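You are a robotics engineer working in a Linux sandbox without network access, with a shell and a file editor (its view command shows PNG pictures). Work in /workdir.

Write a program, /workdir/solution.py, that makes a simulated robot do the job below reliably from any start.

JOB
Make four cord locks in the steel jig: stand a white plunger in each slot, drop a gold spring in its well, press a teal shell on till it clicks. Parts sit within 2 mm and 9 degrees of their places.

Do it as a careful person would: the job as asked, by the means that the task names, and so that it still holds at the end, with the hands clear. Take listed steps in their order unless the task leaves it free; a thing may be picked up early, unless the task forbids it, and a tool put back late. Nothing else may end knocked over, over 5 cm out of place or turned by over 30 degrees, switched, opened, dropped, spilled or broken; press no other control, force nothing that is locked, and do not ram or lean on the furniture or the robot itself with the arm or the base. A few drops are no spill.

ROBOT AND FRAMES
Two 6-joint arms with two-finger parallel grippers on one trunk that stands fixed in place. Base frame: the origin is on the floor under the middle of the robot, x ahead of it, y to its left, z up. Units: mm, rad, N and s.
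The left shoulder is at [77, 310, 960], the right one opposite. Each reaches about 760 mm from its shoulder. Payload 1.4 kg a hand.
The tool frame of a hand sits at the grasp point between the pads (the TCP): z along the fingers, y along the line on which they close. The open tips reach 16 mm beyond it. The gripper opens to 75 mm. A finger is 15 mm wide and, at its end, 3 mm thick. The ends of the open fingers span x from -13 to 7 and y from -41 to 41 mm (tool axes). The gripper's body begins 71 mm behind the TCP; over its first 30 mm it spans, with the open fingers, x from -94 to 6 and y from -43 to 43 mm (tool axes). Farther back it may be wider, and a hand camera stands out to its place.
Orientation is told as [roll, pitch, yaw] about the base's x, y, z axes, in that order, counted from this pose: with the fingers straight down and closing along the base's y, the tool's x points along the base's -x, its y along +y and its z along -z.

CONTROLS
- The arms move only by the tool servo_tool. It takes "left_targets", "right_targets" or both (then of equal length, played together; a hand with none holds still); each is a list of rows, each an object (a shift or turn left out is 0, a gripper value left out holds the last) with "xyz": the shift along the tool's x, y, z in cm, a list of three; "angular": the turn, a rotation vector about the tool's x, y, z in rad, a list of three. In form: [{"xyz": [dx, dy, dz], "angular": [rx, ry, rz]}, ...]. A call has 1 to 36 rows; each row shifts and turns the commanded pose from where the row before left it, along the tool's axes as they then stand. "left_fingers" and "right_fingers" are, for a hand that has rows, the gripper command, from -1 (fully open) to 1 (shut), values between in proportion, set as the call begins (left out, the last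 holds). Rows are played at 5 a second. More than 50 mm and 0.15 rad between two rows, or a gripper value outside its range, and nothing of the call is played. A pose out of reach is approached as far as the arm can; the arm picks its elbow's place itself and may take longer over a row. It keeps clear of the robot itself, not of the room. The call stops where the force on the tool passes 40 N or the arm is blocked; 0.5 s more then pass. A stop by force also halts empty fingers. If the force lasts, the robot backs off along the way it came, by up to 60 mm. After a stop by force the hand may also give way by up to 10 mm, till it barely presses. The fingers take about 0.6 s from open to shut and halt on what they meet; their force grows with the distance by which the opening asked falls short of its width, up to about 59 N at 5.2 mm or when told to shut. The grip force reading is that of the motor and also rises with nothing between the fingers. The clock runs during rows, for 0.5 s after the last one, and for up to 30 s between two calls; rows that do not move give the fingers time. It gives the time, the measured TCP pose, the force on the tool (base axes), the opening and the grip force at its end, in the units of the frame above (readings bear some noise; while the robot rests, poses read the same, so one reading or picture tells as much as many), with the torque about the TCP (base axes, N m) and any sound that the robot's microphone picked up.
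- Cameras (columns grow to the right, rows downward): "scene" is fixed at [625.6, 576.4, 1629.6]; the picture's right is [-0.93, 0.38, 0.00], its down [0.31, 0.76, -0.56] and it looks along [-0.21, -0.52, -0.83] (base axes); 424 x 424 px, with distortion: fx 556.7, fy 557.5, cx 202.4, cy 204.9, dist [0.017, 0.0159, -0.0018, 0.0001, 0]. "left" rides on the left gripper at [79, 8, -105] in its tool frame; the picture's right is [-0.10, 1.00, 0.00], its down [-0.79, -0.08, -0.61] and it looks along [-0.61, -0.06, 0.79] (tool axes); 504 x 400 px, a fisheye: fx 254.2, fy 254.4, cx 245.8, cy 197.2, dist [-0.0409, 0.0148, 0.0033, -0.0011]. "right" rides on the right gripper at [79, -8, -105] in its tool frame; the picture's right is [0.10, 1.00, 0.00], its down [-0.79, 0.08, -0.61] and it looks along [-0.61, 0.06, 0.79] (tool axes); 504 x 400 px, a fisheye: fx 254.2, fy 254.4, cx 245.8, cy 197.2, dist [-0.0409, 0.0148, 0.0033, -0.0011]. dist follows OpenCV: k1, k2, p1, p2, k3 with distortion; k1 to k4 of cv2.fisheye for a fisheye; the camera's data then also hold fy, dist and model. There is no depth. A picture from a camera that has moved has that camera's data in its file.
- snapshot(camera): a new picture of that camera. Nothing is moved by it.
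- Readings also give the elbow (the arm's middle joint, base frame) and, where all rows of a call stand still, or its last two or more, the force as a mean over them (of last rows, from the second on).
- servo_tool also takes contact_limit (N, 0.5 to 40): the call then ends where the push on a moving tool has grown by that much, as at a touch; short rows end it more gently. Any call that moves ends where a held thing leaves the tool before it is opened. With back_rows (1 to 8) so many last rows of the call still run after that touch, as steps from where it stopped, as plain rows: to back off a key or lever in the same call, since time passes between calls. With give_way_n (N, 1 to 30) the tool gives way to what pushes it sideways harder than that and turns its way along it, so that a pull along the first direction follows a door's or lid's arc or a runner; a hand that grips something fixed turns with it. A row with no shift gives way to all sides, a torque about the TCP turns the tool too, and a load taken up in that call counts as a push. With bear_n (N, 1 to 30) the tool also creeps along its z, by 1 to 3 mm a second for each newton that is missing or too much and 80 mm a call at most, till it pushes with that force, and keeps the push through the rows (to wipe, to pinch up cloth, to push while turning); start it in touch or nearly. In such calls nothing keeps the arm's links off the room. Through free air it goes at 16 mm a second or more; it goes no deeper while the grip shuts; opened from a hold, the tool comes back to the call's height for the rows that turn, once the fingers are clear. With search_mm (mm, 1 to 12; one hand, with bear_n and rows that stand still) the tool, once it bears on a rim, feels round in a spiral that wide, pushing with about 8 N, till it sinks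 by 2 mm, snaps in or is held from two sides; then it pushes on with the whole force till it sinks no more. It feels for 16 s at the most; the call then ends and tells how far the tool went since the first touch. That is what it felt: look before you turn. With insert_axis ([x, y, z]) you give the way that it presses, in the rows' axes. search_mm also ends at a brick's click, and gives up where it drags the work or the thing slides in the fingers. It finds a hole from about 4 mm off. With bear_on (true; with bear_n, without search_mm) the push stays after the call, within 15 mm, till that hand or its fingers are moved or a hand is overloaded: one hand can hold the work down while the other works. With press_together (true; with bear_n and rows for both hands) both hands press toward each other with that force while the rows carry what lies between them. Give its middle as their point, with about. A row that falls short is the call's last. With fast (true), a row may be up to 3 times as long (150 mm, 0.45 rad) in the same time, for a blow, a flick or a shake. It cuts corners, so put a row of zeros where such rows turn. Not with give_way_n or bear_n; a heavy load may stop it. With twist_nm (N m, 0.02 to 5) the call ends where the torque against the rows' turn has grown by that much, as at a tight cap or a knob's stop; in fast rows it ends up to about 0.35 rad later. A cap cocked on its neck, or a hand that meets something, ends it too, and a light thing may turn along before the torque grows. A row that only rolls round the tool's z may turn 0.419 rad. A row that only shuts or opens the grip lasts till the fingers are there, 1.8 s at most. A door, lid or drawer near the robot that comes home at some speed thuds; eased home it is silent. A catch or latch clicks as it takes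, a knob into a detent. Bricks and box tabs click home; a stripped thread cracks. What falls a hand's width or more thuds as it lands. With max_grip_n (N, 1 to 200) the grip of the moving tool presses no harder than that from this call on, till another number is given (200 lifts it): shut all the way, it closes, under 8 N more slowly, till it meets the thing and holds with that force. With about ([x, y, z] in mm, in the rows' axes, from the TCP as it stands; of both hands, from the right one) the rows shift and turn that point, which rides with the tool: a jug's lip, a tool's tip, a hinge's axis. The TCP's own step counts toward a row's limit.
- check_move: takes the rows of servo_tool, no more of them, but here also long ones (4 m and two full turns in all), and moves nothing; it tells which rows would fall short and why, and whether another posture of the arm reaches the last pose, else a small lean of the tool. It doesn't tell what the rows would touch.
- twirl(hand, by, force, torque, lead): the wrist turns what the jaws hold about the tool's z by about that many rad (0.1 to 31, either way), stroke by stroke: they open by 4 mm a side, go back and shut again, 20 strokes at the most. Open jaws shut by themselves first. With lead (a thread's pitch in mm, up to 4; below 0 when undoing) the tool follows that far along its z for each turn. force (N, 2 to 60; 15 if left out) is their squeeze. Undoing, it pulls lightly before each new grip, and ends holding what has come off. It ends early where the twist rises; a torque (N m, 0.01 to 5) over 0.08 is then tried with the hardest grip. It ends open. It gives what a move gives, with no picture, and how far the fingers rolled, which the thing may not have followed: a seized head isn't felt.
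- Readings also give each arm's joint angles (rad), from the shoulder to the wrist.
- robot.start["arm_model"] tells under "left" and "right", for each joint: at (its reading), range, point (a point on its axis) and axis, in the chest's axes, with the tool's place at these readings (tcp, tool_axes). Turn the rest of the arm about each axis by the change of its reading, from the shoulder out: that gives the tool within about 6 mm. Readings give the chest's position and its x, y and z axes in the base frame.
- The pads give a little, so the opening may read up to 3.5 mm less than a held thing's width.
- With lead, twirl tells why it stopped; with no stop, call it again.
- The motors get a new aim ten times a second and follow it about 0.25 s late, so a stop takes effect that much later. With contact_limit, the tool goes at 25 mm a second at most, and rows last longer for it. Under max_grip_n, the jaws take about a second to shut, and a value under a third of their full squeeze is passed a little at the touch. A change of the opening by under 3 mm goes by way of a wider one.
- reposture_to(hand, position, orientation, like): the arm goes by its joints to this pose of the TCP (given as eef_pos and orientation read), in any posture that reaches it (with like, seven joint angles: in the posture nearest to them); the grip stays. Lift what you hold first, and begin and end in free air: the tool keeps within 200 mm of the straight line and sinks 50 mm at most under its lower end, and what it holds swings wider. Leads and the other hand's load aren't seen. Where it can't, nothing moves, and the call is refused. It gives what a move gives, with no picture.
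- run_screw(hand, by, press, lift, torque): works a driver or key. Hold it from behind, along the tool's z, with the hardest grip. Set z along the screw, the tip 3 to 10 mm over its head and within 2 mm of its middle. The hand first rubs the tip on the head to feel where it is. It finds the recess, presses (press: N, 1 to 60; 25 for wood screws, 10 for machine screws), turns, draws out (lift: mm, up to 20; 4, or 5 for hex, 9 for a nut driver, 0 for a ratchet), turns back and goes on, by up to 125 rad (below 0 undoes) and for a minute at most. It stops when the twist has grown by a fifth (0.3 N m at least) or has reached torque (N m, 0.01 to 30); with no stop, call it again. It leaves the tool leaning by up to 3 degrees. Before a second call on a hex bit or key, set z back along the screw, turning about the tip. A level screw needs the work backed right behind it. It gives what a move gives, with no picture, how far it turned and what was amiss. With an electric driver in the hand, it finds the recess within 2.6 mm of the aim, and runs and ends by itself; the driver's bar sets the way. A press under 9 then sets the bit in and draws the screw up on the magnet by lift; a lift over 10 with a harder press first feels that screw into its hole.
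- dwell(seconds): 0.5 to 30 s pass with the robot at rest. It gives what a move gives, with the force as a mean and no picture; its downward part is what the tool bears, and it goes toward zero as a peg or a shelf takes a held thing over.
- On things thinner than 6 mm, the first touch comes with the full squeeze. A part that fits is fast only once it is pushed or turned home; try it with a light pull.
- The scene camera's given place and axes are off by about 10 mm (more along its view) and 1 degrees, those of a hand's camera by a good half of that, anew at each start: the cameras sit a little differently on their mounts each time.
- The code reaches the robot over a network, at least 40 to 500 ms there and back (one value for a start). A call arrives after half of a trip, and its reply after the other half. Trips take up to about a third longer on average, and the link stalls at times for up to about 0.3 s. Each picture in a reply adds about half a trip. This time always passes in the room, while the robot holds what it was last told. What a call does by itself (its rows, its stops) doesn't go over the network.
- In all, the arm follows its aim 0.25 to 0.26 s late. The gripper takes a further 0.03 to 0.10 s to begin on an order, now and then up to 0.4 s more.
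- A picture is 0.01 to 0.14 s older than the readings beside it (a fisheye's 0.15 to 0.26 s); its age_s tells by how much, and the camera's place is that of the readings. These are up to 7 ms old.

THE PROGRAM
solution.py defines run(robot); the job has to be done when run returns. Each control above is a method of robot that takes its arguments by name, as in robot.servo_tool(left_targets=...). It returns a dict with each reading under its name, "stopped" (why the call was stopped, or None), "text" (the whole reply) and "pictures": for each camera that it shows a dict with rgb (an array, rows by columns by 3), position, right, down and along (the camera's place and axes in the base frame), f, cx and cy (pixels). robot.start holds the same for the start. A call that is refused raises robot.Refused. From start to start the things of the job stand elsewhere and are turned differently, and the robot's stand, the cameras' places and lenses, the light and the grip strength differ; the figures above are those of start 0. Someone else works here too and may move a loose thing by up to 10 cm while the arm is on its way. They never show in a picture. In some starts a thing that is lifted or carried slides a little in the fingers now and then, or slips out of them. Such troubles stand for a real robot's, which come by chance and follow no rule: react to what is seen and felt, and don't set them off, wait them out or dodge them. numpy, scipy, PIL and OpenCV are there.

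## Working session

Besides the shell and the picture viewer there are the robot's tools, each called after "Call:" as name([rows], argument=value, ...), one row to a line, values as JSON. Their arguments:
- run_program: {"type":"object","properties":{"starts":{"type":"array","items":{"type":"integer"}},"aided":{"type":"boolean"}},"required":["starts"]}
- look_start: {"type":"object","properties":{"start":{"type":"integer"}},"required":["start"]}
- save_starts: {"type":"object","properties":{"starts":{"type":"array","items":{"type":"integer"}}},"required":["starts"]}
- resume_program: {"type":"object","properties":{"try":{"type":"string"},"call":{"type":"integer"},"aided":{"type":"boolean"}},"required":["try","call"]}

Start 0 reads:
time_s: 0.0
left_eef_pos: [266.9, 455.5, 996.7]
left_orientation: [0.009, 0.002, 0.005]
left_contact_force: [0.7, -0.4, -0.5]
left_ft_torque: [-0.02, 0.01, -0.01]
left_opening: 75.1
left_grip_force: 0.1
left_joint angles: [-0.552, 0.086, 0.0, 1.67, 1.382, 1.58, -0.546]
left_elbow: [96.1, 325.2, 1222.5]
right_eef_pos: [297.5, -149.3, 987.2]
right_orientation: [0.004, 0.007, 0.005]
right_contact_force: [0.2, 0.5, -0.6]
right_ft_torque: [-0.02, 0.01, 0.02]
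right_opening: 75.1
right_grip_force: 0.1
right_joint angles: [0.489, 0.183, 0.0, 1.597, 1.365, 1.566, 0.483]
right_elbow: [123.6, -266.1, 1221.2]
chest position: [0.0, 0.1, 960.1]
chest axes: [[1.0, 0.0, 0.0], [0.0, 1.0, 0.0], [0.0, 0.0, 1.0]]
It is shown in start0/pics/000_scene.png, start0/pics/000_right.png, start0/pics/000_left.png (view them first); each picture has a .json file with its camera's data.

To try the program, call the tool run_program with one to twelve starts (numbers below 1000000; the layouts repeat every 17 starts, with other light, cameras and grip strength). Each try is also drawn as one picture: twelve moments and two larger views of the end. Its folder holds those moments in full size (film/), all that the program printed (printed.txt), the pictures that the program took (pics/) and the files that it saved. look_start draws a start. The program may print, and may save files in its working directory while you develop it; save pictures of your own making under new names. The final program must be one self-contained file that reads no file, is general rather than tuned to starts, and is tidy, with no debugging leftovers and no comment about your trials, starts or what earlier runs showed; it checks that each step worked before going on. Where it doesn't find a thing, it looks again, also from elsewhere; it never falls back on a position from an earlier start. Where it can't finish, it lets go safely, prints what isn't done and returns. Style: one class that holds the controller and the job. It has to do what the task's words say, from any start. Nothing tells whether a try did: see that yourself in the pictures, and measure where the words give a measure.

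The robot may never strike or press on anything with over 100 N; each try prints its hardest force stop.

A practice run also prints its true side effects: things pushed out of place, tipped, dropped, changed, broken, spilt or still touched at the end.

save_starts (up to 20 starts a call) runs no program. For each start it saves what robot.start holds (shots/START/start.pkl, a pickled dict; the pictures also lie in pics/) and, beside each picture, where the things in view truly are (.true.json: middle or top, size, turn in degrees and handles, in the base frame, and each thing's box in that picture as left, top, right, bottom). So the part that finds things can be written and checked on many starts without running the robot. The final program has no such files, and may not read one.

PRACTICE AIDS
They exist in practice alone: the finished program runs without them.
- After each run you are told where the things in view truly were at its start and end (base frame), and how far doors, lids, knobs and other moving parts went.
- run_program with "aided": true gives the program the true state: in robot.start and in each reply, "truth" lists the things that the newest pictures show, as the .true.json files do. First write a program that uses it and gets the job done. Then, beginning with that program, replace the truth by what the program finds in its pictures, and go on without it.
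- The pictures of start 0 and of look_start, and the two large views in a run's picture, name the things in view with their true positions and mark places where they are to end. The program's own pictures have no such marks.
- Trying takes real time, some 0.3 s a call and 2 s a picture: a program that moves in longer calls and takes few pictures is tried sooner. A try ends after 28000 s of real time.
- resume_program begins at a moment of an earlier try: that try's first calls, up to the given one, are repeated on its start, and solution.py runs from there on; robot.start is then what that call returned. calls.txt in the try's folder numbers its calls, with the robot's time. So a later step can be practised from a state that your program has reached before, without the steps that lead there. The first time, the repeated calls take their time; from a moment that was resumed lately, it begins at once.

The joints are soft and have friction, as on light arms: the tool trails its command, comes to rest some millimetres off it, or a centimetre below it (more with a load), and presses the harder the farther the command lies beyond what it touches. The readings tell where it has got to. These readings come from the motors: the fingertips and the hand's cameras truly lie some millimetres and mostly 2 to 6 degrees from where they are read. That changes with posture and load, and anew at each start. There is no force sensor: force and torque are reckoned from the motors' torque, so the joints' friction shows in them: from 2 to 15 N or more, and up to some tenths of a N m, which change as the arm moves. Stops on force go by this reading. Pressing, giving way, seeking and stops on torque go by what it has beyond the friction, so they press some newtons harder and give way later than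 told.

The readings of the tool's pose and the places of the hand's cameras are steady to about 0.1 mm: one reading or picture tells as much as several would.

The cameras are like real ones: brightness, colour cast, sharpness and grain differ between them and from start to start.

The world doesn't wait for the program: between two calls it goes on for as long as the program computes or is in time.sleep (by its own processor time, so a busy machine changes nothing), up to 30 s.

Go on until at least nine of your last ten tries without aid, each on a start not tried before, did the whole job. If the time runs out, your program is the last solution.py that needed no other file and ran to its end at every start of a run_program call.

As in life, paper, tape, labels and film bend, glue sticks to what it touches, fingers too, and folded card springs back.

```bash
cd /workdir; ls -laR . | head -60; for f in start0/pics/*.json; do echo $f; cat $f; echo; done; nproc; free -g; python3 -V
```

```text
.:
total 16
drwxr-xr-x  4 agent agent 4096 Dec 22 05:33 .
drwxr-xr-x 22 root  root  4096 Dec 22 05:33 ..
drwxr-xr-x  2 agent agent 4096 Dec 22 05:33 pics
drwxr-xr-x  3 agent agent 4096 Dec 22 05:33 start0

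./pics:
total 8
drwxr-xr-x 2 agent agent 4096 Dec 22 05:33 .
drwxr-xr-x 4 agent agent 4096 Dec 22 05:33 ..

./start0:
total 12
drwxr-xr-x 3 agent agent 4096 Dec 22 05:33 .
drwxr-xr-x 4 agent agent 4096 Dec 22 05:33 ..
drwxr-xr-x 2 agent agent 4096 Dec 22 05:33 pics

./start0/pics:
total 804
drwxr-xr-x 2 agent agent   4096 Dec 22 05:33 .
drwxr-xr-x 3 agent agent   4096 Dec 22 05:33 ..
-rw-r--r-- 1 agent agent    273 Jan  1  1970 000_left.json
-rw-r--r-- 1 agent agent 265739 Jan  1  1970 000_left.png
-rw-r--r-- 1 agent agent    274 Jan  1  1970 000_right.json
-rw-r--r-- 1 agent agent 277690 Jan  1  1970 000_right.png
-rw-r--r-- 1 agent agent    272 Jan  1  1970 000_scene.json
-rw-r--r-- 1 agent agent 257205 Jan  1  1970 000_scene.png
start0/pics/000_left.json
{"position": [187.7, 462.2, 1102.2], "right": [0.0915, 0.9958, 0.0087], "down": [0.7887, -0.0778, 0.6099], "along": [0.6081, -0.049, -0.7924], "f": 254.2, "cx": 245.8, "cy": 197.2, "fy": 254.4, "dist": [-0.0409, 0.0148, 0.0033, -0.0011], "model": "fisheye", "age_s": 0.202}
start0/pics/000_right.json
{"position": [219.6, -157.5, 1092.6], "right": [-0.1031, 0.9947, 0.0033], "down": [0.7905, 0.0798, 0.6072], "along": [0.6036, 0.0653, -0.7946], "f": 254.2, "cx": 245.8, "cy": 197.2, "fy": 254.4, "dist": [-0.0409, 0.0148, 0.0033, -0.0011], "model": "fisheye", "age_s": 0.209}
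start0/pics/000_scene.json
{"position": [625.6, 576.4, 1629.6], "right": [-0.9251, 0.3797, 0.0], "down": [0.3134, 0.7637, -0.5644], "along": [-0.2143, -0.5222, -0.8255], "f": 556.7, "cx": 202.4, "cy": 204.9, "fy": 557.5, "dist": [0.017, 0.0159, -0.0018, 0.0001, 0], "model": "radial", "age_s": 0.05}
2
               total        used        free      shared  buff/cache   available
Mem:               3           0           3           0           0           3
Swap:              0           0           0
Python 3.13.15
```

View /workdir/start0/pics/000_scene.png

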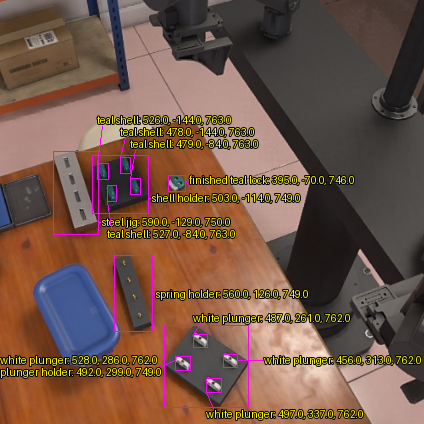

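View /workdir/start0/pics/000_right.png

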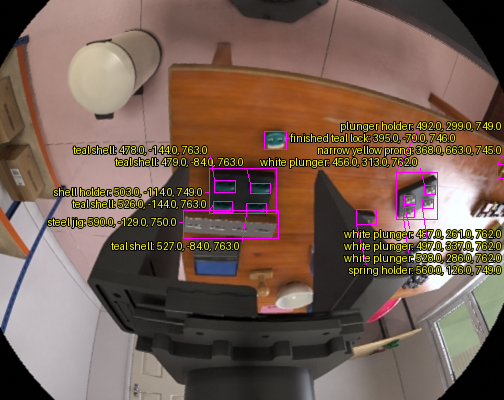

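View /workdir/start0/pics/000_left.png

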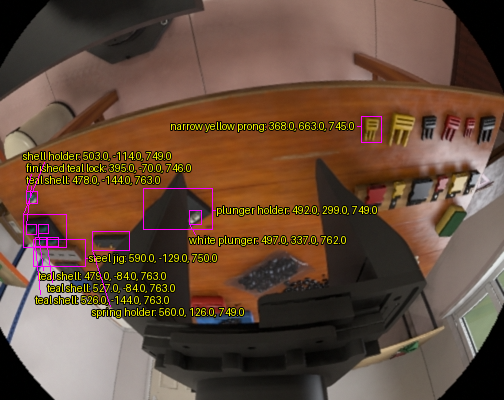

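Call:
save_starts(starts=[0,1,2,3,4,5,6,7,8,9,10,11,12,13,14,15,16])

```text
shots/0: start.pkl, pics/000_scene.true.json, pics/000_right.true.json, pics/000_left.true.json
shots/1: start.pkl, pics/000_scene.true.json, pics/000_right.true.json, pics/000_left.true.json
shots/2: start.pkl, pics/000_scene.true.json, pics/000_right.true.json, pics/000_left.true.json
shots/3: start.pkl, pics/000_scene.true.json, pics/000_right.true.json, pics/000_left.true.json
shots/4: start.pkl, pics/000_scene.true.json, pics/000_right.true.json, pics/000_left.true.json
shots/5: start.pkl, pics/000_scene.true.json, pics/000_right.true.json, pics/000_left.true.json
shots/6: start.pkl, pics/000_scene.true.json, pics/000_right.true.json, pics/000_left.true.json
shots/7: start.pkl, pics/000_scene.true.json, pics/000_right.true.json, pics/000_left.true.json
shots/8: start.pkl, pics/000_scene.true.json, pics/000_right.true.json, pics/000_left.true.json
shots/9: start.pkl, pics/000_scene.true.json, pics/000_right.true.json, pics/000_left.true.json
shots/10: start.pkl, pics/000_scene.true.json, pics/000_right.true.json, pics/000_left.true.json
shots/11: start.pkl, pics/000_scene.true.json, pics/000_right.true.json, pics/000_left.true.json
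shots/12: start.pkl, pics/000_scene.true.json, pics/000_right.true.json, pics/000_left.true.json
shots/13: start.pkl, pics/000_scene.true.json, pics/000_right.true.json, pics/000_left.true.json
shots/14: start.pkl, pics/000_scene.true.json, pics/000_right.true.json, pics/000_left.true.json
shots/15: start.pkl, pics/000_scene.true.json, pics/000_right.true.json, pics/000_left.true.json
shots/16: start.pkl, pics/000_scene.true.json, pics/000_right.true.json, pics/000_left.true.json
```

Call:
look_start(start=1)

```text
time_s: 0.0
left_eef_pos: [309.7, 124.7, 1002.9]
left_orientation: [-0.005, 0.0, -0.003]
left_contact_force: [0.1, -0.1, 1.0]
left_ft_torque: [-0.04, 0.0, 0.02]
left_opening: 75.1
left_grip_force: 0.1
left_joint angles: [0.536, 0.272, 0.0, 1.422, 1.443, 1.566, 0.532]
left_elbow: [137.7, 254.5, 1213.5]
right_eef_pos: [291.7, -161.8, 1018.0]
right_orientation: [0.004, 0.002, 0.004]
right_contact_force: [0.5, -0.8, -0.6]
right_ft_torque: [-0.03, 0.01, -0.01]
right_opening: 74.9
right_grip_force: 0.0
right_joint angles: [0.463, 0.148, 0.0, 1.515, 1.48, 1.567, 0.461]
right_elbow: [112.0, -273.2, 1219.5]
chest position: [-0.0, 0.1, 959.9]
chest axes: [[1.0, 0.0, 0.0], [0.0, 1.0, 0.0], [0.0, 0.0, 1.0]]
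pictures: runs/002_start1/pics/000_scene.png, runs/002_start1/pics/000_right.png, runs/002_start1/pics/000_left.png
```

```bash
cd /workdir; ls -R shots/0 runs; cat shots/0/pics/000_scene.true.json; echo; cat shots/0/pics/000_left.true.json; python3 -c "
import pickle
s=pickle.load(open('shots/0/start.pkl','rb'))
for k,v in s.items():
    if k=='pictures':
        for c,p in v.items(): print(c,{a:(b if a!='rgb' else b.shape) for a,b in p.items()})
    else: print(k,repr(v))
"
```

```text
runs:
002_start1

runs/002_start1:
pics

runs/002_start1/pics:
000_left.json
000_left.png
000_right.json
000_right.png
000_scene.json
000_scene.png

shots/0:
pics
start.pkl

shots/0/pics:
000_left.json
000_left.png
000_left.true.json
000_right.json
000_right.png
000_right.true.json
000_scene.json
000_scene.png
000_scene.true.json
{"time_s": 0.0, "things": [{"name": "steel jig", "centre": [590.0, -129.0, 750.0], "size": [188.0, 44.0, 21.0], "yaw": -93.0, "tilt": 0, "foot_top_z": [740.0, 761.0], "box": [53, 151, 98, 234]}, {"name": "white plunger", "centre": [456.0, 313.0, 762.0], "size": [26.0, 6.0, 19.0], "yaw": -59.0, "tilt": 0, "foot_top_z": [752.0, 771.0], "box": [223, 354, 237, 367]}, {"name": "white plunger", "centre": [487.0, 261.0, 762.0], "size": [26.0, 6.0, 19.0], "yaw": -59.0, "tilt": 0, "foot_top_z": [752.0, 771.0], "box": [193, 334, 207, 347]}, {"name": "white plunger", "centre": [497.0, 337.0, 762.0], "size": [26.0, 6.0, 19.0], "yaw": -59.0, "tilt": 0, "foot_top_z": [752.0, 771.0], "box": [206, 378, 221, 392]}, {"name": "white plunger", "centre": [528.0, 286.0, 762.0], "size": [26.0, 6.0, 19.0], "yaw": -59.0, "tilt": 0, "foot_top_z": [752.0, 771.0], "box": [175, 356, 190, 370]}, {"name": "teal shell", "centre": [479.0, -84.0, 763.0], "size": [35.0, 11.0, 24.0], "yaw": -91.0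, "tilt": 0, "foot_top_z": [751.0, 775.0], "box": [130, 178, 140, 194]}, {"name": "teal shell", "centre": [478.0, -144.0, 763.0], "size": [35.0, 11.0, 24.0], "yaw": -91.0, "tilt": 0, "foot_top_z": [751.0, 775.0], "box": [120, 157, 130, 173]}, {"name": "teal shell", "centre": [527.0, -84.0, 763.0], "size": [35.0, 11.0, 24.0], "yaw": -91.0, "tilt": 0, "foot_top_z": [751.0, 775.0], "box": [107, 185, 116, 201]}, {"name": "teal shell", "centre": [526.0, -144.0, 763.0], "size": [35.0, 11.0, 24.0], "yaw": -91.0, "tilt": 0, "foot_top_z": [751.0, 775.0], "box": [97, 163, 108, 179]}, {"name": "finished teal lock", "centre": [395.0, -70.0, 746.0], "size": [35.0, 30.0, 11.0], "yaw": -78.0, "tilt": 0, "foot_top_z": [740.0, 751.0], "box": [168, 175, 185, 191]}, {"name": "shell holder", "centre": [503.0, -114.0, 749.0], "size": [110.0, 84.0, 18.0], "yaw": -91.0, "tilt": 0, "foot_top_z": [740.0, 758.0], "box": [92, 155, 148, 213]}, {"name": "narrow yellow prong", "centre": [368.0, 663.0, 745.0], "size": [23.0, 10.0, 41.0], "yaw": -94.0, "tilt": 90, "foot_top_z": [740.0, 750.0]}, {"name": "plunger holder", "centre": [492.0, 299.0, 749.0], "size": [110.0, 84.0, 18.0], "yaw": -59.0, "tilt": 0, "foot_top_z": [740.0, 758.0], "box": [164, 325, 248, 407]}, {"name": "spring holder", "centre": [560.0, 126.0, 749.0], "size": [140.0, 30.0, 18.0], "yaw": -94.0, "tilt": 0, "foot_top_z": [740.0, 758.0], "box": [114, 255, 152, 331]}]}
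{"time_s": 0.0, "things": [{"name": "steel jig", "centre": [590.0, -129.0, 750.0], "size": [188.0, 44.0, 21.0], "yaw": -93.0, "tilt": 0, "foot_top_z": [740.0, 761.0], "box": [33, 239, 85, 266]}, {"name": "white plunger", "centre": [456.0, 313.0, 762.0], "size": [26.0, 6.0, 19.0], "yaw": -59.0, "tilt": 0, "foot_top_z": [752.0, 771.0]}, {"name": "white plunger", "centre": [487.0, 261.0, 762.0], "size": [26.0, 6.0, 19.0], "yaw": -59.0, "tilt": 0, "foot_top_z": [752.0, 771.0]}, {"name": "white plunger", "centre": [497.0, 337.0, 762.0], "size": [26.0, 6.0, 19.0], "yaw": -59.0, "tilt": 0, "foot_top_z": [752.0, 771.0], "box": [189, 210, 201, 224]}, {"name": "white plunger", "centre": [528.0, 286.0, 762.0], "size": [26.0, 6.0, 19.0], "yaw": -59.0, "tilt": 0, "foot_top_z": [752.0, 771.0]}, {"name": "teal shell", "centre": [479.0, -84.0, 763.0], "size": [35.0, 11.0, 24.0], "yaw": -91.0, "tilt": 0, "foot_top_z": [751.0, 775.0], "box": [38, 224, 48, 233]}, {"name": "teal shell", "centre": [478.0, -144.0, 763.0], "size": [35.0, 11.0, 24.0], "yaw": -91.0, "tilt": 0, "foot_top_z": [751.0, 775.0], "box": [26, 224, 36, 234]}, {"name": "teal shell", "centre": [527.0, -84.0, 763.0], "size": [35.0, 11.0, 24.0], "yaw": -91.0, "tilt": 0, "foot_top_z": [751.0, 775.0], "box": [47, 237, 58, 246]}, {"name": "teal shell", "centre": [526.0, -144.0, 763.0], "size": [35.0, 11.0, 24.0], "yaw": -91.0, "tilt": 0, "foot_top_z": [751.0, 775.0], "box": [35, 237, 46, 246]}, {"name": "finished teal lock", "centre": [395.0, -70.0, 746.0], "size": [35.0, 30.0, 11.0], "yaw": -78.0, "tilt": 0, "foot_top_z": [740.0, 751.0], "box": [26, 191, 37, 203]}, {"name": "shell holder", "centre": [503.0, -114.0, 749.0], "size": [110.0, 84.0, 18.0], "yaw": -91.0, "tilt": 0, "foot_top_z": [740.0, 758.0], "box": [23, 214, 66,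 247]}, {"name": "narrow yellow prong", "centre": [368.0, 663.0, 745.0], "size": [23.0, 10.0, 41.0], "yaw": -94.0, "tilt": 90, "foot_top_z": [740.0, 750.0], "box": [361, 116, 381, 142]}, {"name": "plunger holder", "centre": [492.0, 299.0, 749.0], "size": [110.0, 84.0, 18.0], "yaw": -59.0, "tilt": 0, "foot_top_z": [740.0, 758.0], "box": [143, 188, 212, 229]}, {"name": "spring holder", "centre": [560.0, 126.0, 749.0], "size": [140.0, 30.0, 18.0], "yaw": -94.0, "tilt": 0, "foot_top_z": [740.0, 758.0], "box": [92, 231, 129, 250]}]}stopped None
text 'time_s: 0.0\nleft_eef_pos: [266.9, 455.5, 996.7]\nleft_orientation: [0.009, 0.002, 0.005]\nleft_contact_force: [0.7, -0.4, -0.5]\nleft_ft_torque: [-0.02, 0.01, -0.01]\nleft_opening: 75.1\nleft_grip_force: 0.1\nleft_joint angles: [-0.552, 0.086, 0.0, 1.67, 1.382, 1.58, -0.546]\nleft_elbow: [96.1, 325.2, 1222.5]\nright_eef_pos: [297.5, -149.3, 987.2]\nright_orientation: [0.004, 0.007, 0.005]\nright_contact_force: [0.2, 0.5, -0.6]\nright_ft_torque: [-0.02, 0.01, 0.02]\nright_opening: 75.1\nright_grip_force: 0.1\nright_joint angles: [0.489, 0.183, 0.0, 1.597, 1.365, 1.566, 0.483]\nright_elbow: [123.6, -266.1, 1221.2]\nchest position: [0.0, 0.1, 960.1]\nchest axes: [[1.0, 0.0, 0.0], [0.0, 1.0, 0.0], [0.0, 0.0, 1.0]]'
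time_s 0.0
left_eef_pos [266.9, 455.5, 996.7]
left_orientation [0.009, 0.002, 0.005]
left_contact_force [0.7, -0.4, -0.5]
left_ft_torque [-0.02, 0.01, -0.01]
left_opening 75.1
left_grip_force 0.1
left_joint angles [-0.552, 0.086, 0.0, 1.67, 1.382, 1.58, -0.546]
left_elbow [96.1, 325.2, 1222.5]
right_eef_pos [297.5, -149.3, 987.2]
right_orientation [0.004, 0.007, 0.005]
right_contact_force [0.2, 0.5, -0.6]
right_ft_torque [-0.02, 0.01, 0.02]
right_opening 75.1
right_grip_force 0.1
right_joint angles [0.489, 0.183, 0.0, 1.597, 1.365, 1.566, 0.483]
right_elbow [123.6, -266.1, 1221.2]
chest position [0.0, 0.1, 960.1]
chest axes [[1.0, 0.0, 0.0], [0.0, 1.0, 0.0], [0.0, 0.0, 1.0]]
scene {'position': array([ 625.6,  576.4, 1629.6]), 'right': array([-0.9251,  0.3797,  0.    ]), 'down': array([ 0.3134,  0.7637, -0.5644]), 'along': array([-0.2143, -0.5222, -0.8255]), 'f': 556.7, 'cx': 202.4, 'cy': 204.9, 'fy': 557.5, 'dist': array([ 0.017 ,  0.0159, -0.0018,  0.0001,  0.    ]), 'model': 'radial', 'age_s': 0.05, 'rgb': (424, 424, 3)}
right {'position': array([ 219.6, -157.5, 1092.6]), 'right': array([-0.1031,  0.9947,  0.0033]), 'down': array([0.7905, 0.0798, 0.6072]), 'along': array([ 0.6036,  0.0653, -0.7946]), 'f': 254.2, 'cx': 245.8, 'cy': 197.2, 'fy': 254.4, 'dist': array([-0.0409,  0.0148,  0.0033, -0.0011]), 'model': 'fisheye', 'age_s': 0.209, 'rgb': (400, 504, 3)}
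left {'position': array([ 187.7,  462.2, 1102.2]), 'right': array([0.0915, 0.9958, 0.0087]), 'down': array([ 0.7887, -0.0778,  0.6099]), 'along': array([ 0.6081, -0.049 , -0.7924]), 'f': 254.2, 'cx': 245.8, 'cy': 197.2, 'fy': 254.4, 'dist': array([-0.0409,  0.0148,  0.0033, -0.0011]), 'model': 'fisheye', 'age_s': 0.202, 'rgb': (400, 504, 3)}
arm_model {'left': {'at': [-0.55065, 0.0857, 0.0, 1.66958, 1.38317, 1.57952, -0.54559], 'range': [[-2.58309, 3.01942], [-1.53589, 2.05949], [0.0, 0.0], [0.03491, 3.05433], [-1.53589, 1.53589], [0.03491, 3.10669], [-2.05949, 2.05949]], 'point': [[60.0, 300.0, -40.9], [77.1, 310.4, 0.0], [77.1, 310.4, 0.0], [96.3, 322.3, 263.0], [310.9, 454.1, 277.1], [344.8, 474.9, 203.2], [311.1, 454.5, 167.8]], 'axis': [[0.0, 0.0, -1.0], [-0.5233, 0.8522, 0.0], [0.0, 0.0, 0.0], [-0.5233, 0.8522, 0.0], [-0.5233, 0.8522, 0.0], [0.8522, 0.5233, 0.0031], [0.0019, -0.0091, 1.0]], 'slides': [False, False, False, False, False, False, False], 'tcp': [266.8, 455.5, 36.8], 'tool_axes': [[-1.0, -0.0051, 0.0019], [-0.0051, 0.9999, 0.0091], [-0.0019, 0.0091, -1.0]]}, 'right': {'at': [0.48887, 0.18378, 0.0, 1.59715, 1.36485, 1.56521, 0.48415], 'range': [[-2.58309, 3.01942], [-1.53589, 2.05949], [0.0, 0.0], [0.03491, 3.05433], [-1.53589, 1.53589], [0.03491, 3.10669], [-2.05949, 2.05949]], 'point': [[60.0, -300.0, -40.9], [77.6, -290.6, 0.0], [77.6, -290.6, 0.0], [120.2, -267.9, 259.6], [342.8, -149.5, 267.1], [377.4, -131.1, 192.9], [342.3, -149.6, 157.8]], 'axis': [[0.0, 0.0, 1.0], [-0.4697, 0.8828, 0.0], [0.0, 0.0, 0.0], [-0.4697, 0.8828, 0.0], [-0.4697, 0.8828, 0.0], [-0.8828, -0.4697, 0.0043], [-0.0064, 0.0029, -1.0]], 'slides': [False, False, False, False, False, False, False], 'tcp': [297.5, -149.4, 27.1], 'tool_axes': [[-1.0, -0.0048, 0.0064], [-0.0048, 1.0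, 0.0029], [-0.0064, 0.0029, -1.0]]}}
```

```bash
cd /workdir; cat > lay.py <<'E'
import json,pickle
for s in range(17):
    t=json.load(open(f'shots/{s}/pics/000_scene.true.json'))['things']
    st=pickle.load(open(f'shots/{s}/start.pkl','rb'))
    print(s, st['left_eef_pos'], st['right_eef_pos'], st['scene']['position'])
    for x in t:
        if 'holder' in x['name'] or 'jig' in x['name'] or 'finished' in x['name']:
            print('   ',x['name'],x['centre'],x['size'],x['yaw'],x.get('box'))
    print('   ',[x['name'] for x in t if not ('holder' in x['name'] or 'jig' in x['name'])])
E
python3 lay.py
python3 -c "
from PIL import Image
W=Image.new('RGB',(424*4,424*2))
for j in range(2):
  W=Image.new('RGB',(424*3,424*3))
  for i in range(9):
    s=j*9+i
    if s<17: W.paste(Image.open(f'shots/{s}/pics/000_scene.png'),(424*(i%3),424*(i//3)))
  W.save(f'pics/m{j}.png')
"
```

```text
Traceback (most recent call last):
  File "/workdir/lay.py", line 5, in <module>
    print(s, st['left_eef_pos'], st['right_eef_pos'], st['scene']['position'])
                                                      ~~^^^^^^^^^
KeyError: 'scene'
```

View /workdir/pics/m0.png

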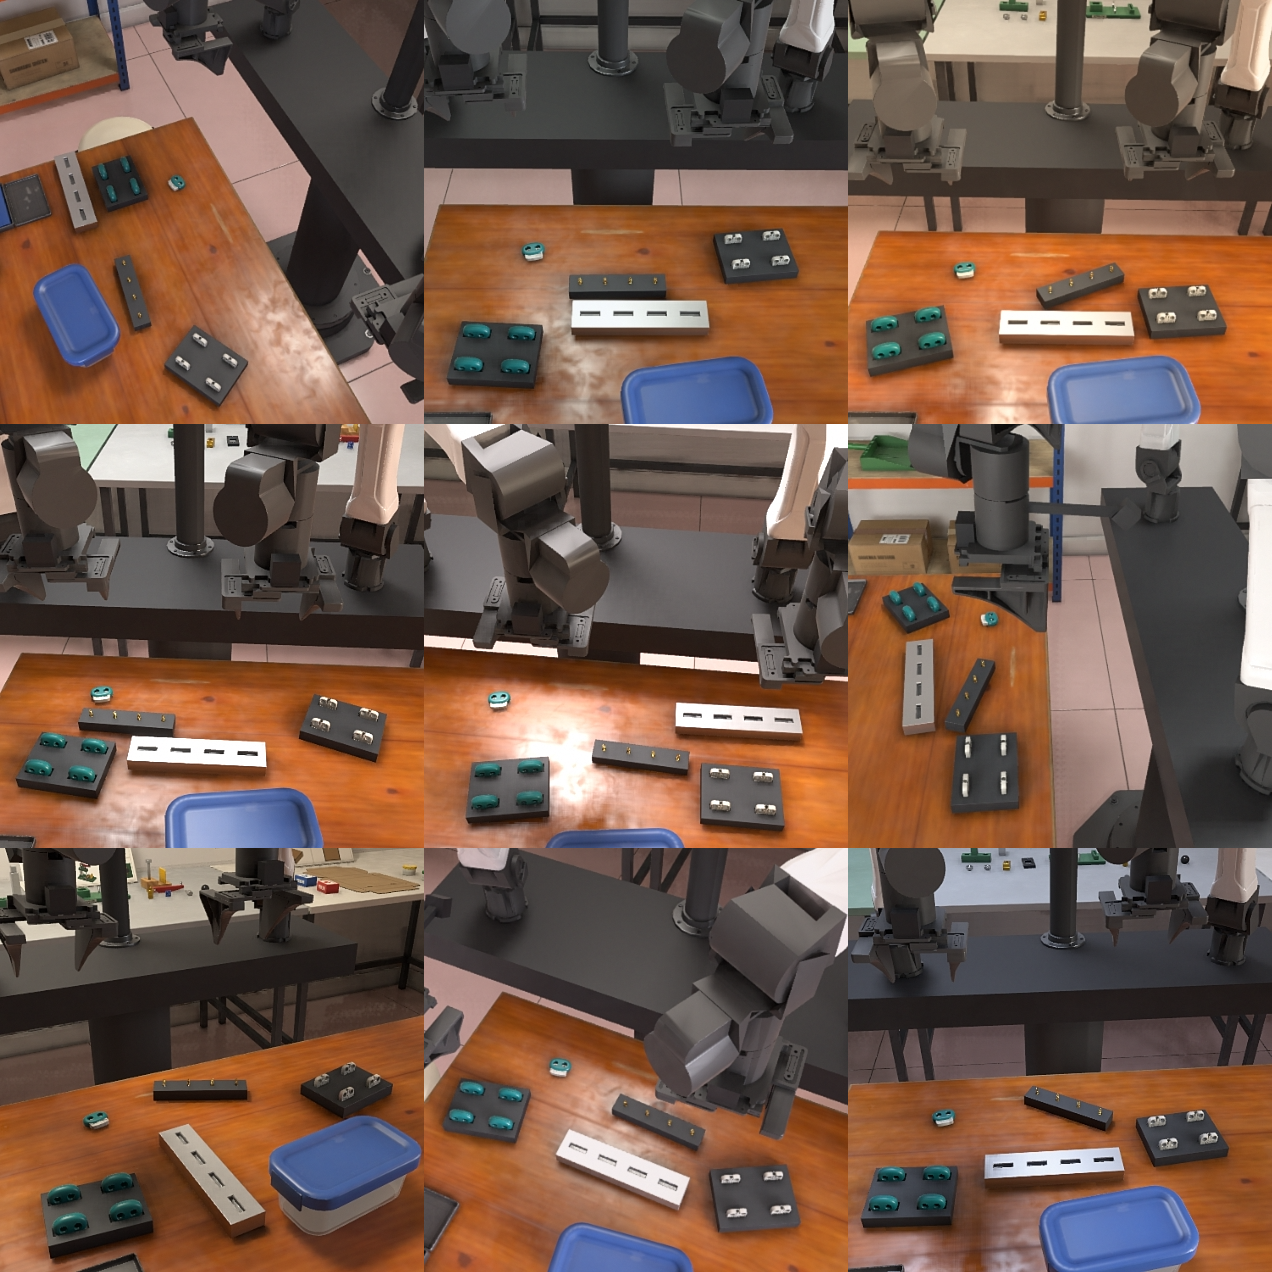

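View /workdir/pics/m1.png

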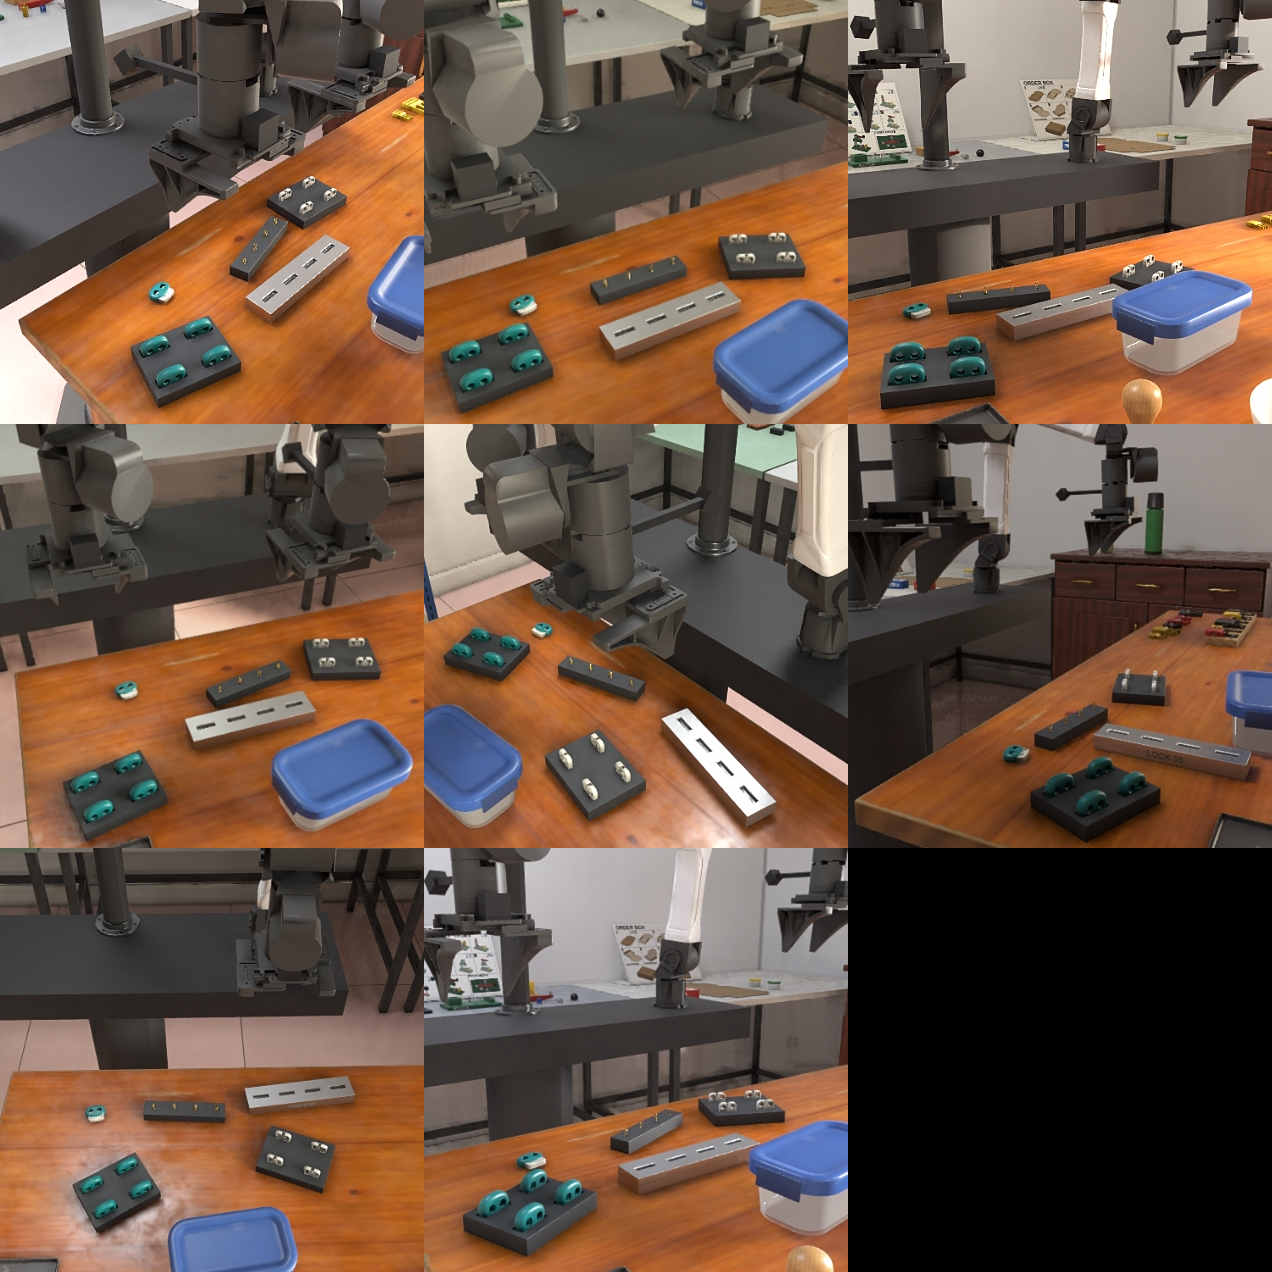

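```bash
cd /workdir; cat > lay.py <<'E'
import json,pickle
for s in range(17):
    st=pickle.load(open(f'shots/{s}/start.pkl','rb'))
    T={}
    for c in ('scene','left','right'):
        try:
            for x in json.load(open(f'shots/{s}/pics/000_{c}.true.json'))['things']:
                T[(x['name'],tuple(x['centre']))]=x
        except Exception as e: print(e)
    pics=st.get('pictures',st)
    print(s, st['left_eef_pos'], st['right_eef_pos'], pics['scene']['position'], pics['scene']['rgb'].shape, pics['left']['rgb'].shape, pics['left']['f'], 'pictures' in st)
    print('    ',' | '.join(f"{x['name'].split()[-2]} {[int(v) for v in x['centre']]} {x['yaw']:.0f}" for x in T.values() if 'holder' in x['name'] or 'jig' in x['name'] or 'finished' in x['name']))
    print('    ',set((x['name'],tuple(x['size'])) for x in T.values())-{('steel jig',(188,44,21)),('white plunger',(26,6,19)),('teal shell',(35,11,24)),('shell holder',(110,84,18)),('plunger holder',(110,84,18)),('spring holder',(140,30,18)),('finished teal lock',(35,30,11)),('narrow yellow prong',(23,10,41))})
E
python3 lay.py; python3 -c "
import pickle
print(pickle.load(open('shots/0/start.pkl','rb')).keys());print(pickle.load(open('shots/1/start.pkl','rb')).keys())"
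```

```text
0 [266.9, 455.5, 996.7] [297.5, -149.3, 987.2] [ 625.6  576.4 1629.6] (424, 424, 3) (400, 504, 3) 254.2 True
     steel [590, -129, 750] -93 | teal [395, -70, 746] -78 | shell [503, -114, 749] -91 | plunger [492, 299, 749] -59 | spring [560, 126, 749] -94
     set()
1 [309.7, 124.7, 1002.9] [291.7, -161.8, 1018.0] [ 850.9    6.2 1464.9] (424, 424, 3) (400, 504, 3) 254.2 True
     steel [415, 40, 750] -90 | plunger [304, 218, 749] -84 | teal [295, -120, 746] -78 | spring [361, 9, 749] -89 | shell [470, -150, 749] -93 | finished [560, 100, 770] 98
     {('ink pad', (110.0, 144.0, 16.0)), ('lid', (170.0, 98.0, 17.0)), ('lidded box for finished locks', (162.0, 90.0, 61.0))}
2 [316.8, 105.5, 961.0] [338.1, -204.3, 960.8] [ 926.8  -42.8 1353.4] (424, 424, 3) (400, 504, 3) 254.2 True
     steel [415, -10, 750] -90 | teal [295, -170, 746] -78 | plunger [379, 161, 749] -85 | spring [328, 15, 749] -64 | shell [437, -229, 749] -73 | finished [560, 50, 770] 98
     {('ink pad', (110.0, 144.0, 16.0)), ('lid', (170.0, 98.0, 17.0)), ('lidded box for finished locks', (162.0, 90.0, 61.0))}
3 [305.7, 132.4, 961.2] [313.2, -115.2, 986.2] [ 878.2   78.9 1344.6] (424, 424, 3) (400, 504, 3) 254.2 True
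     steel [365, 40, 750] -90 | spring [306, -68, 749] -92 | plunger [295, 251, 749] -110 | teal [245, -120, 746] -78 | shell [388, -135, 749] -97 | finished [510, 100, 770] 98
     {('ink pad', (110.0, 144.0, 16.0)), ('lid', (170.0, 98.0, 17.0)), ('lidded box for finished locks', (162.0, 90.0, 61.0))}
4 [296.1, 295.9, 965.5] [273.0, -6.8, 966.0] [ 756.4  151.4 1491.8] (424, 424, 3) (400, 504, 3) 254.2 True
     steel [248, 255, 750] -88 | plunger [370, 258, 749] -89 | teal [245, -120, 746] -78 | shell [395, -64, 749] -79 | spring [325, 114, 749] -92 | finished [510, 100, 770] 98
dict_keys(['stopped', 'text', 'time_s', 'left_eef_pos', 'left_orientation', 'left_contact_force', 'left_ft_torque', 'left_opening', 'left_grip_force', 'left_joint angles', 'left_elbow', 'right_eef_pos', 'right_orientation', 'right_contact_force', 'right_ft_torque', 'right_opening', 'right_grip_force', 'right_joint angles', 'right_elbow', 'chest position', 'chest axes', 'pictures', 'arm_model'])
dict_keys(['stopped', 'text', 'time_s', 'left_eef_pos', 'left_orientation', 'left_contact_force', 'left_ft_torque', 'left_opening', 'left_grip_force', 'left_joint angles', 'left_elbow', 'right_eef_pos', 'right_orientation', 'right_contact_force', 'right_ft_torque', 'right_opening', 'right_grip_force', 'right_joint angles', 'right_elbow', 'chest position', 'chest axes', 'pictures', 'arm_model'])Traceback (most recent call last):
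  File "/workdir/lay.py", line 13, in <module>
    print('    ',set((x['name'],tuple(x['size'])) for x in T.values())-{('steel jig',(188,44,21)),('white plunger',(26,6,19)),('teal shell',(35,11,24)),('shell holder',(110,84,18)),('plunger holder',(110,84,18)),('spring holder',(140,30,18)),('finished teal lock',(35,30,11)),('narrow yellow prong',(23,10,41))})
                 ~~~^^^^^^^^^^^^^^^^^^^^^^^^^^^^^^^^^^^^^^^^^^^^^^^^^^
  File "/workdir/lay.py", line 13, in <genexpr>
    print('    ',set((x['name'],tuple(x['size'])) for x in T.values())-{('steel jig',(188,44,21)),('white plunger',(26,6,19)),('teal shell',(35,11,24)),('shell holder',(110,84,18)),('plunger holder',(110,84,18)),('spring holder',(140,30,18)),('finished teal lock',(35,30,11)),('narrow yellow prong',(23,10,41))})
                                      ~^^^^^^^^
KeyError: 'size'
```

```bash
cd /workdir; sed -i "s/tuple(x\['size'\])/tuple(x.get('size',[]))/; s/x\['centre'\])\]=x/x.get('centre',x.get('top',[0])))]=x/" lay.py; python3 lay.py | grep -v "ink pad"; python3 -c "
import json
for c in ('scene','left','right'):
  for x in json.load(open(f'shots/4/pics/000_{c}.true.json'))['things']:
    if 'size' not in x or 'spring' in x['name']: print(x)
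"
```

```text
0 [266.9, 455.5, 996.7] [297.5, -149.3, 987.2] [ 625.6  576.4 1629.6] (424, 424, 3) (400, 504, 3) 254.2 True
     steel [590, -129, 750] -93 | teal [395, -70, 746] -78 | shell [503, -114, 749] -91 | plunger [492, 299, 749] -59 | spring [560, 126, 749] -94
     set()
1 [309.7, 124.7, 1002.9] [291.7, -161.8, 1018.0] [ 850.9    6.2 1464.9] (424, 424, 3) (400, 504, 3) 254.2 True
     steel [415, 40, 750] -90 | plunger [304, 218, 749] -84 | teal [295, -120, 746] -78 | spring [361, 9, 749] -89 | shell [470, -150, 749] -93 | finished [560, 100, 770] 98
2 [316.8, 105.5, 961.0] [338.1, -204.3, 960.8] [ 926.8  -42.8 1353.4] (424, 424, 3) (400, 504, 3) 254.2 True
     steel [415, -10, 750] -90 | teal [295, -170, 746] -78 | plunger [379, 161, 749] -85 | spring [328, 15, 749] -64 | shell [437, -229, 749] -73 | finished [560, 50, 770] 98
3 [305.7, 132.4, 961.2] [313.2, -115.2, 986.2] [ 878.2   78.9 1344.6] (424, 424, 3) (400, 504, 3) 254.2 True
     steel [365, 40, 750] -90 | spring [306, -68, 749] -92 | plunger [295, 251, 749] -110 | teal [245, -120, 746] -78 | shell [388, -135, 749] -97 | finished [510, 100, 770] 98
4 [296.1, 295.9, 965.5] [273.0, -6.8, 966.0] [ 756.4  151.4 1491.8] (424, 424, 3) (400, 504, 3) 254.2 True
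     steel [248, 255, 750] -88 | plunger [370, 258, 749] -89 | teal [245, -120, 746] -78 | shell [395, -64, 749] -79 | spring [325, 114, 749] -92 | finished [510, 100, 770] 98
     {('lidded box for finished locks', (162.0, 90.0, 61.0)), ('clear bag of shells', ()), ('lid', (170.0, 98.0, 17.0))}
5 [304.8, 135.1, 965.9] [262.5, -461.3, 963.8] [ 310.4  627.9 1323.9] (424, 424, 3) (400, 504, 3) 254.2 True
     steel [494, 48, 750] -81 | plunger [380, 214, 749] -88 | spring [411, 71, 749] -105 | teal [395, -120, 746] -78 | finished [660, 100, 770] 98 | shell [535, -156, 749] -56
     {('lidded box for finished locks', (162.0, 90.0, 61.0)), ('lid', (170.0, 98.0, 17.0))}
6 [321.7, 90.1, 966.0] [342.2, -197.8, 965.5] [1086.9 -296.3 1211.4] (424, 424, 3) (400, 504, 3) 254.2 True
     steel [570, -79, 750] -176 | teal [395, -170, 746] -78 | spring [385, -7, 749] -113 | plunger [472, 196, 749] -77 | shell [576, -218, 749] -94 | finished [660, 50, 770] 98
     {('lidded box for finished locks', (162.0, 90.0, 61.0)), ('lid', (170.0, 98.0, 17.0))}
7 [301.9, 144.9, 989.7] [376.5, -213.0, 960.9] [ 665.8  167.5 1538.3] (424, 424, 3) (400, 504, 3) 254.2 True
     steel [365, 40, 750] -90 | shell [358, -184, 749] -77 | plunger [331, 224, 749] -62 | spring [274, 59, 749] -92
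     {('gold spring', (4.0, 4.0, 16.0))}
8 [264.3, 73.8, 1005.0] [327.1, -221.1, 989.2] [ 990.8 -115.2 1319.1] (424, 424, 3) (400, 504, 3) 254.2 True
     steel [465, -60, 750] -90 | teal [345, -220, 746] -78 | spring [340, -28, 749] -121 | shell [497, -248, 749] -93 | plunger [418, 131, 749] -84 | finished [610, 0, 770] 98
9 [312.2, 121.0, 960.6] [314.3, -116.2, 960.8] [ 663.7 -472.2 1301.1] (424, 424, 3) (400, 504, 3) 254.2 True
     steel [365, 40, 750] -90 | spring [282, 50, 749] -76 | shell [352, -175, 749] -107 | teal [245, -120, 746] -78 | plunger [261, 199, 749] -95 | finished [510, 100, 770] 98
10 [265.5, 71.6, 1018.3] [347.3, -243.3, 960.7] [ 818.5 -319.3 1287.2] (424, 424, 3) (400, 504, 3) 254.2 True
     steel [365, -10, 750] -90 | shell [332, -233, 749] -90 | teal [245, -170, 746] -78 | spring [274, -7, 749] -91
     {('gold spring', (4.0, 4.0, 16.0))}
11 [291.5, 413.4, 998.9] [333.5, -211.2, 993.7] [1094.7 -465.2 1061.8] (424, 424, 3) (400, 504, 3) 254.2 True
     steel [515, -60, 750] -90 | teal [395, -220, 746] -78 | spring [426, -114, 749] -108 | shell [570, -264, 749] -111 | plunger [485, 117, 749] -72
     {('lid', (170.0, 98.0, 17.0))}
12 [350.6, 181.9, 960.8] [314.4, -112.7, 961.0] [ 926.  -147.  1353.8] (424, 424, 3) (400, 504, 3) 254.2 True
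     steel [415, 90, 750] -90 | teal [295, -70, 746] -78 | spring [342, 117, 749] -79 | plunger [335, 283, 749] -106 | shell [477, -123, 749] -79 | finished [560, 150, 770] 98
13 [323.2, 227.6, 965.6] [274.0, -9.3, 966.0] [ 678.1  608.5 1317.2] (424, 424, 3) (400, 504, 3) 254.2 True
     steel [249, 287, 750] -101 | plunger [376, 198, 749] -96 | spring [252, 54, 749] -69 | teal [245, -120, 746] -78 | shell [354, -116, 749] -64 | finished [510, 100, 770] 98
     {('lidded box for finished locks', (162.0, 90.0, 61.0)), ('clear bag of shells', ()), ('lid', (170.0, 98.0, 17.0))}
14 [296.1, 405.9, 964.5] [356.0, -316.8, 965.7] [ 777.5 -751.8 1046.4] (424, 424, 3) (400, 504, 3) 254.2 True
     steel [616, -130, 750] -1 | teal [445, -220, 746] -78 | shell [576, -277, 749] -113 | spring [474, -111, 749] -100 | plunger [507, 91, 749] -76
     {('gold spring', (4.0, 4.0, 16.0))}
15 [285.8, 274.6, 1002.7] [312.4, -360.3, 986.3] [ 921.4  154.4 1537.1] (424, 424, 3) (400, 504, 3) 254.2 True
     steel [316, 336, 750] 97 | spring [347, 135, 749] -94 | plunger [442, 315, 749] -112 | teal [345, -20, 746] -78 | finished [610, 200, 770] 98 | shell [495, 29, 749] -59
     {('lidded box for finished locks', (162.0, 90.0, 61.0)), ('lid', (170.0, 98.0, 17.0))}
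16 [276.8, 438.2, 992.6] [336.1, -206.7, 960.7] [1027.9 -434.6 1049. ] (424, 424, 3) (400, 504, 3) 254.2 True
     steel [515, -10, 750] -90 | teal [395, -170, 746] -78 | shell [518, -223, 749] -66 | spring [395, 9, 749] -69 | plunger [403, 178, 749] -113
     {('lid', (170.0, 98.0, 17.0))}
{'name': 'spring holder', 'centre': [325.0, 114.0, 749.0], 'size': [140.0, 30.0, 18.0], 'yaw': -92.0, 'tilt': 0, 'foot_top_z': [740.0, 758.0], 'box': [168, 315, 266, 351]}
{'name': 'clear bag of shells', 'centre': [597.0, 408.0, 752.0], 'corners': [[478.0, 438.0, 755.0], [602.0, 285.0, 755.0], [716.0, 378.0, 755.0], [592.0, 531.0, 755.0]], 'top_z': 764.0}
{'name': 'spring holder', 'centre': [325.0, 114.0, 749.0], 'size': [140.0, 30.0, 18.0], 'yaw': -92.0, 'tilt': 0, 'foot_top_z': [740.0, 758.0], 'box': [76, 110, 167, 144]}
{'name': 'clear bag of shells', 'centre': [597.0, 408.0, 752.0], 'corners': [[478.0, 438.0, 755.0], [602.0, 285.0, 755.0], [716.0, 378.0, 755.0], [592.0, 531.0, 755.0]], 'top_z': 764.0, 'box': [248, 219, 318, 281]}
{'name': 'spring holder', 'centre': [325.0, 114.0, 749.0], 'size': [140.0, 30.0, 18.0], 'yaw': -92.0, 'tilt': 0, 'foot_top_z': [740.0, 758.0], 'box': [282, 123, 379, 166]}
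{'name': 'clear bag of shells', 'centre': [597.0, 408.0, 752.0], 'corners': [[478.0, 438.0, 755.0], [602.0, 285.0, 755.0], [716.0, 378.0, 755.0], [592.0, 531.0, 755.0]], 'top_z': 764.0, 'box': [375, 234, 437, 286]}
```

```bash
cd /workdir; cat > solution.py <<'E'
import numpy as np, pickle, time
from scipy.spatial.transform import Rotation as Rot
R0=np.diag([-1.,1,-1])
def ori(o): return Rot.from_euler('xyz',o).as_matrix()@R0
class X:
    def __init__(s,robot):
        s.r=robot; s.last=robot.start; s.log=[('start',{},robot.start)]
        s.cmd={h:s.pose(h) for h in ('left','right')}
    def pose(s,h): return np.array(s.last[h+'_eef_pos'],float),ori(s.last[h+'_orientation'])
    def call(s,name,**k):
        t=time.time()
        r=getattr(s.r,name)(**k); s.log.append((name,k,r))
        if 'left_eef_pos' in r: s.last=r
        print(name,'pics',list(r.get('pictures',{})),'stop',r.get('stopped'),'t',r.get('time_s'),'real %.2f'%(time.time()-t))
        return r
    def move(s,h,p,R,f=None,step=30,**k):
        p0,Ra=s.cmd[h]; p=np.array(p,float)
        rv=Rot.from_matrix(Ra.T@R).as_rotvec()
        n=int(max(1,np.ceil(np.linalg.norm(p-p0)/step),np.ceil(np.linalg.norm(rv)/0.12)))
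        rows=[];Rc=Ra
        for i in range(n):
            rows.append({'xyz':list(Rc.T@(p-p0)/n/10),'angular':list(rv/n)}); Rc=Rc@Rot.from_rotvec(rv/n).as_matrix()
        k[h+'_targets']=rows
        if f is not None: k[h+'_fingers']=f
        r=s.call('servo_tool',**k); s.cmd[h]=(p,R)
        q,Q=s.pose(h)
        print('  cmd',p.round(1),'err',(q-p).round(1),np.degrees(Rot.from_matrix(Q@R.T).as_rotvec()).round(2),'F',r[h+'_contact_force'],'open',r[h+'_opening'])
        return r
    def snap(s,c): return s.call('snapshot',camera=c)
def run(robot):
    x=X(robot)
    print(robot.start['truth'])
    try:
        r=x.move('left',[304,218,900],ori([0,0,0])); print(r['text']); print(r.keys())
        r=x.snap('left'); print(r['text']); print(r.keys())
        x.move('left',[304,218,830],ori([0,0,0]))
        x.snap('left')
        x.move('left',[304,218,810],ori([0,0,0]),f=1)
        x.snap('left')
        x.move('left',[304,218,820],ori([0,0,np.pi/2]),f=0.5)
        x.snap('left')
        x.move('left',[415,40,830],ori([0,0,0]),f=-1)
        x.snap('left')
        x.move('left',[390,9,815],ori([0,0,0]),f=-1)
        x.snap('left')
        x.move('left',[400,30,820],ori([0,0,-np.pi/2]),f=-1)
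        x.snap('left')
        x.move('left',[304,218,900],ori([0,0,0]))
        x.move('right',[470,-150,900],ori([0,0,0]))
        x.snap('right')
        x.move('right',[470,-150,820],ori([0,0,0]))
        x.snap('right')
        x.move('right',[330,-120,800],ori([0,0,0]))
        x.snap('right')
        x.move('right',[470,-150,820],ori([0,0,np.pi/2]))
        x.snap('right')
        x.snap('scene')
    finally:
        pickle.dump(x.log,open('log.pkl','wb'))
E
```

```text
(no output)
```

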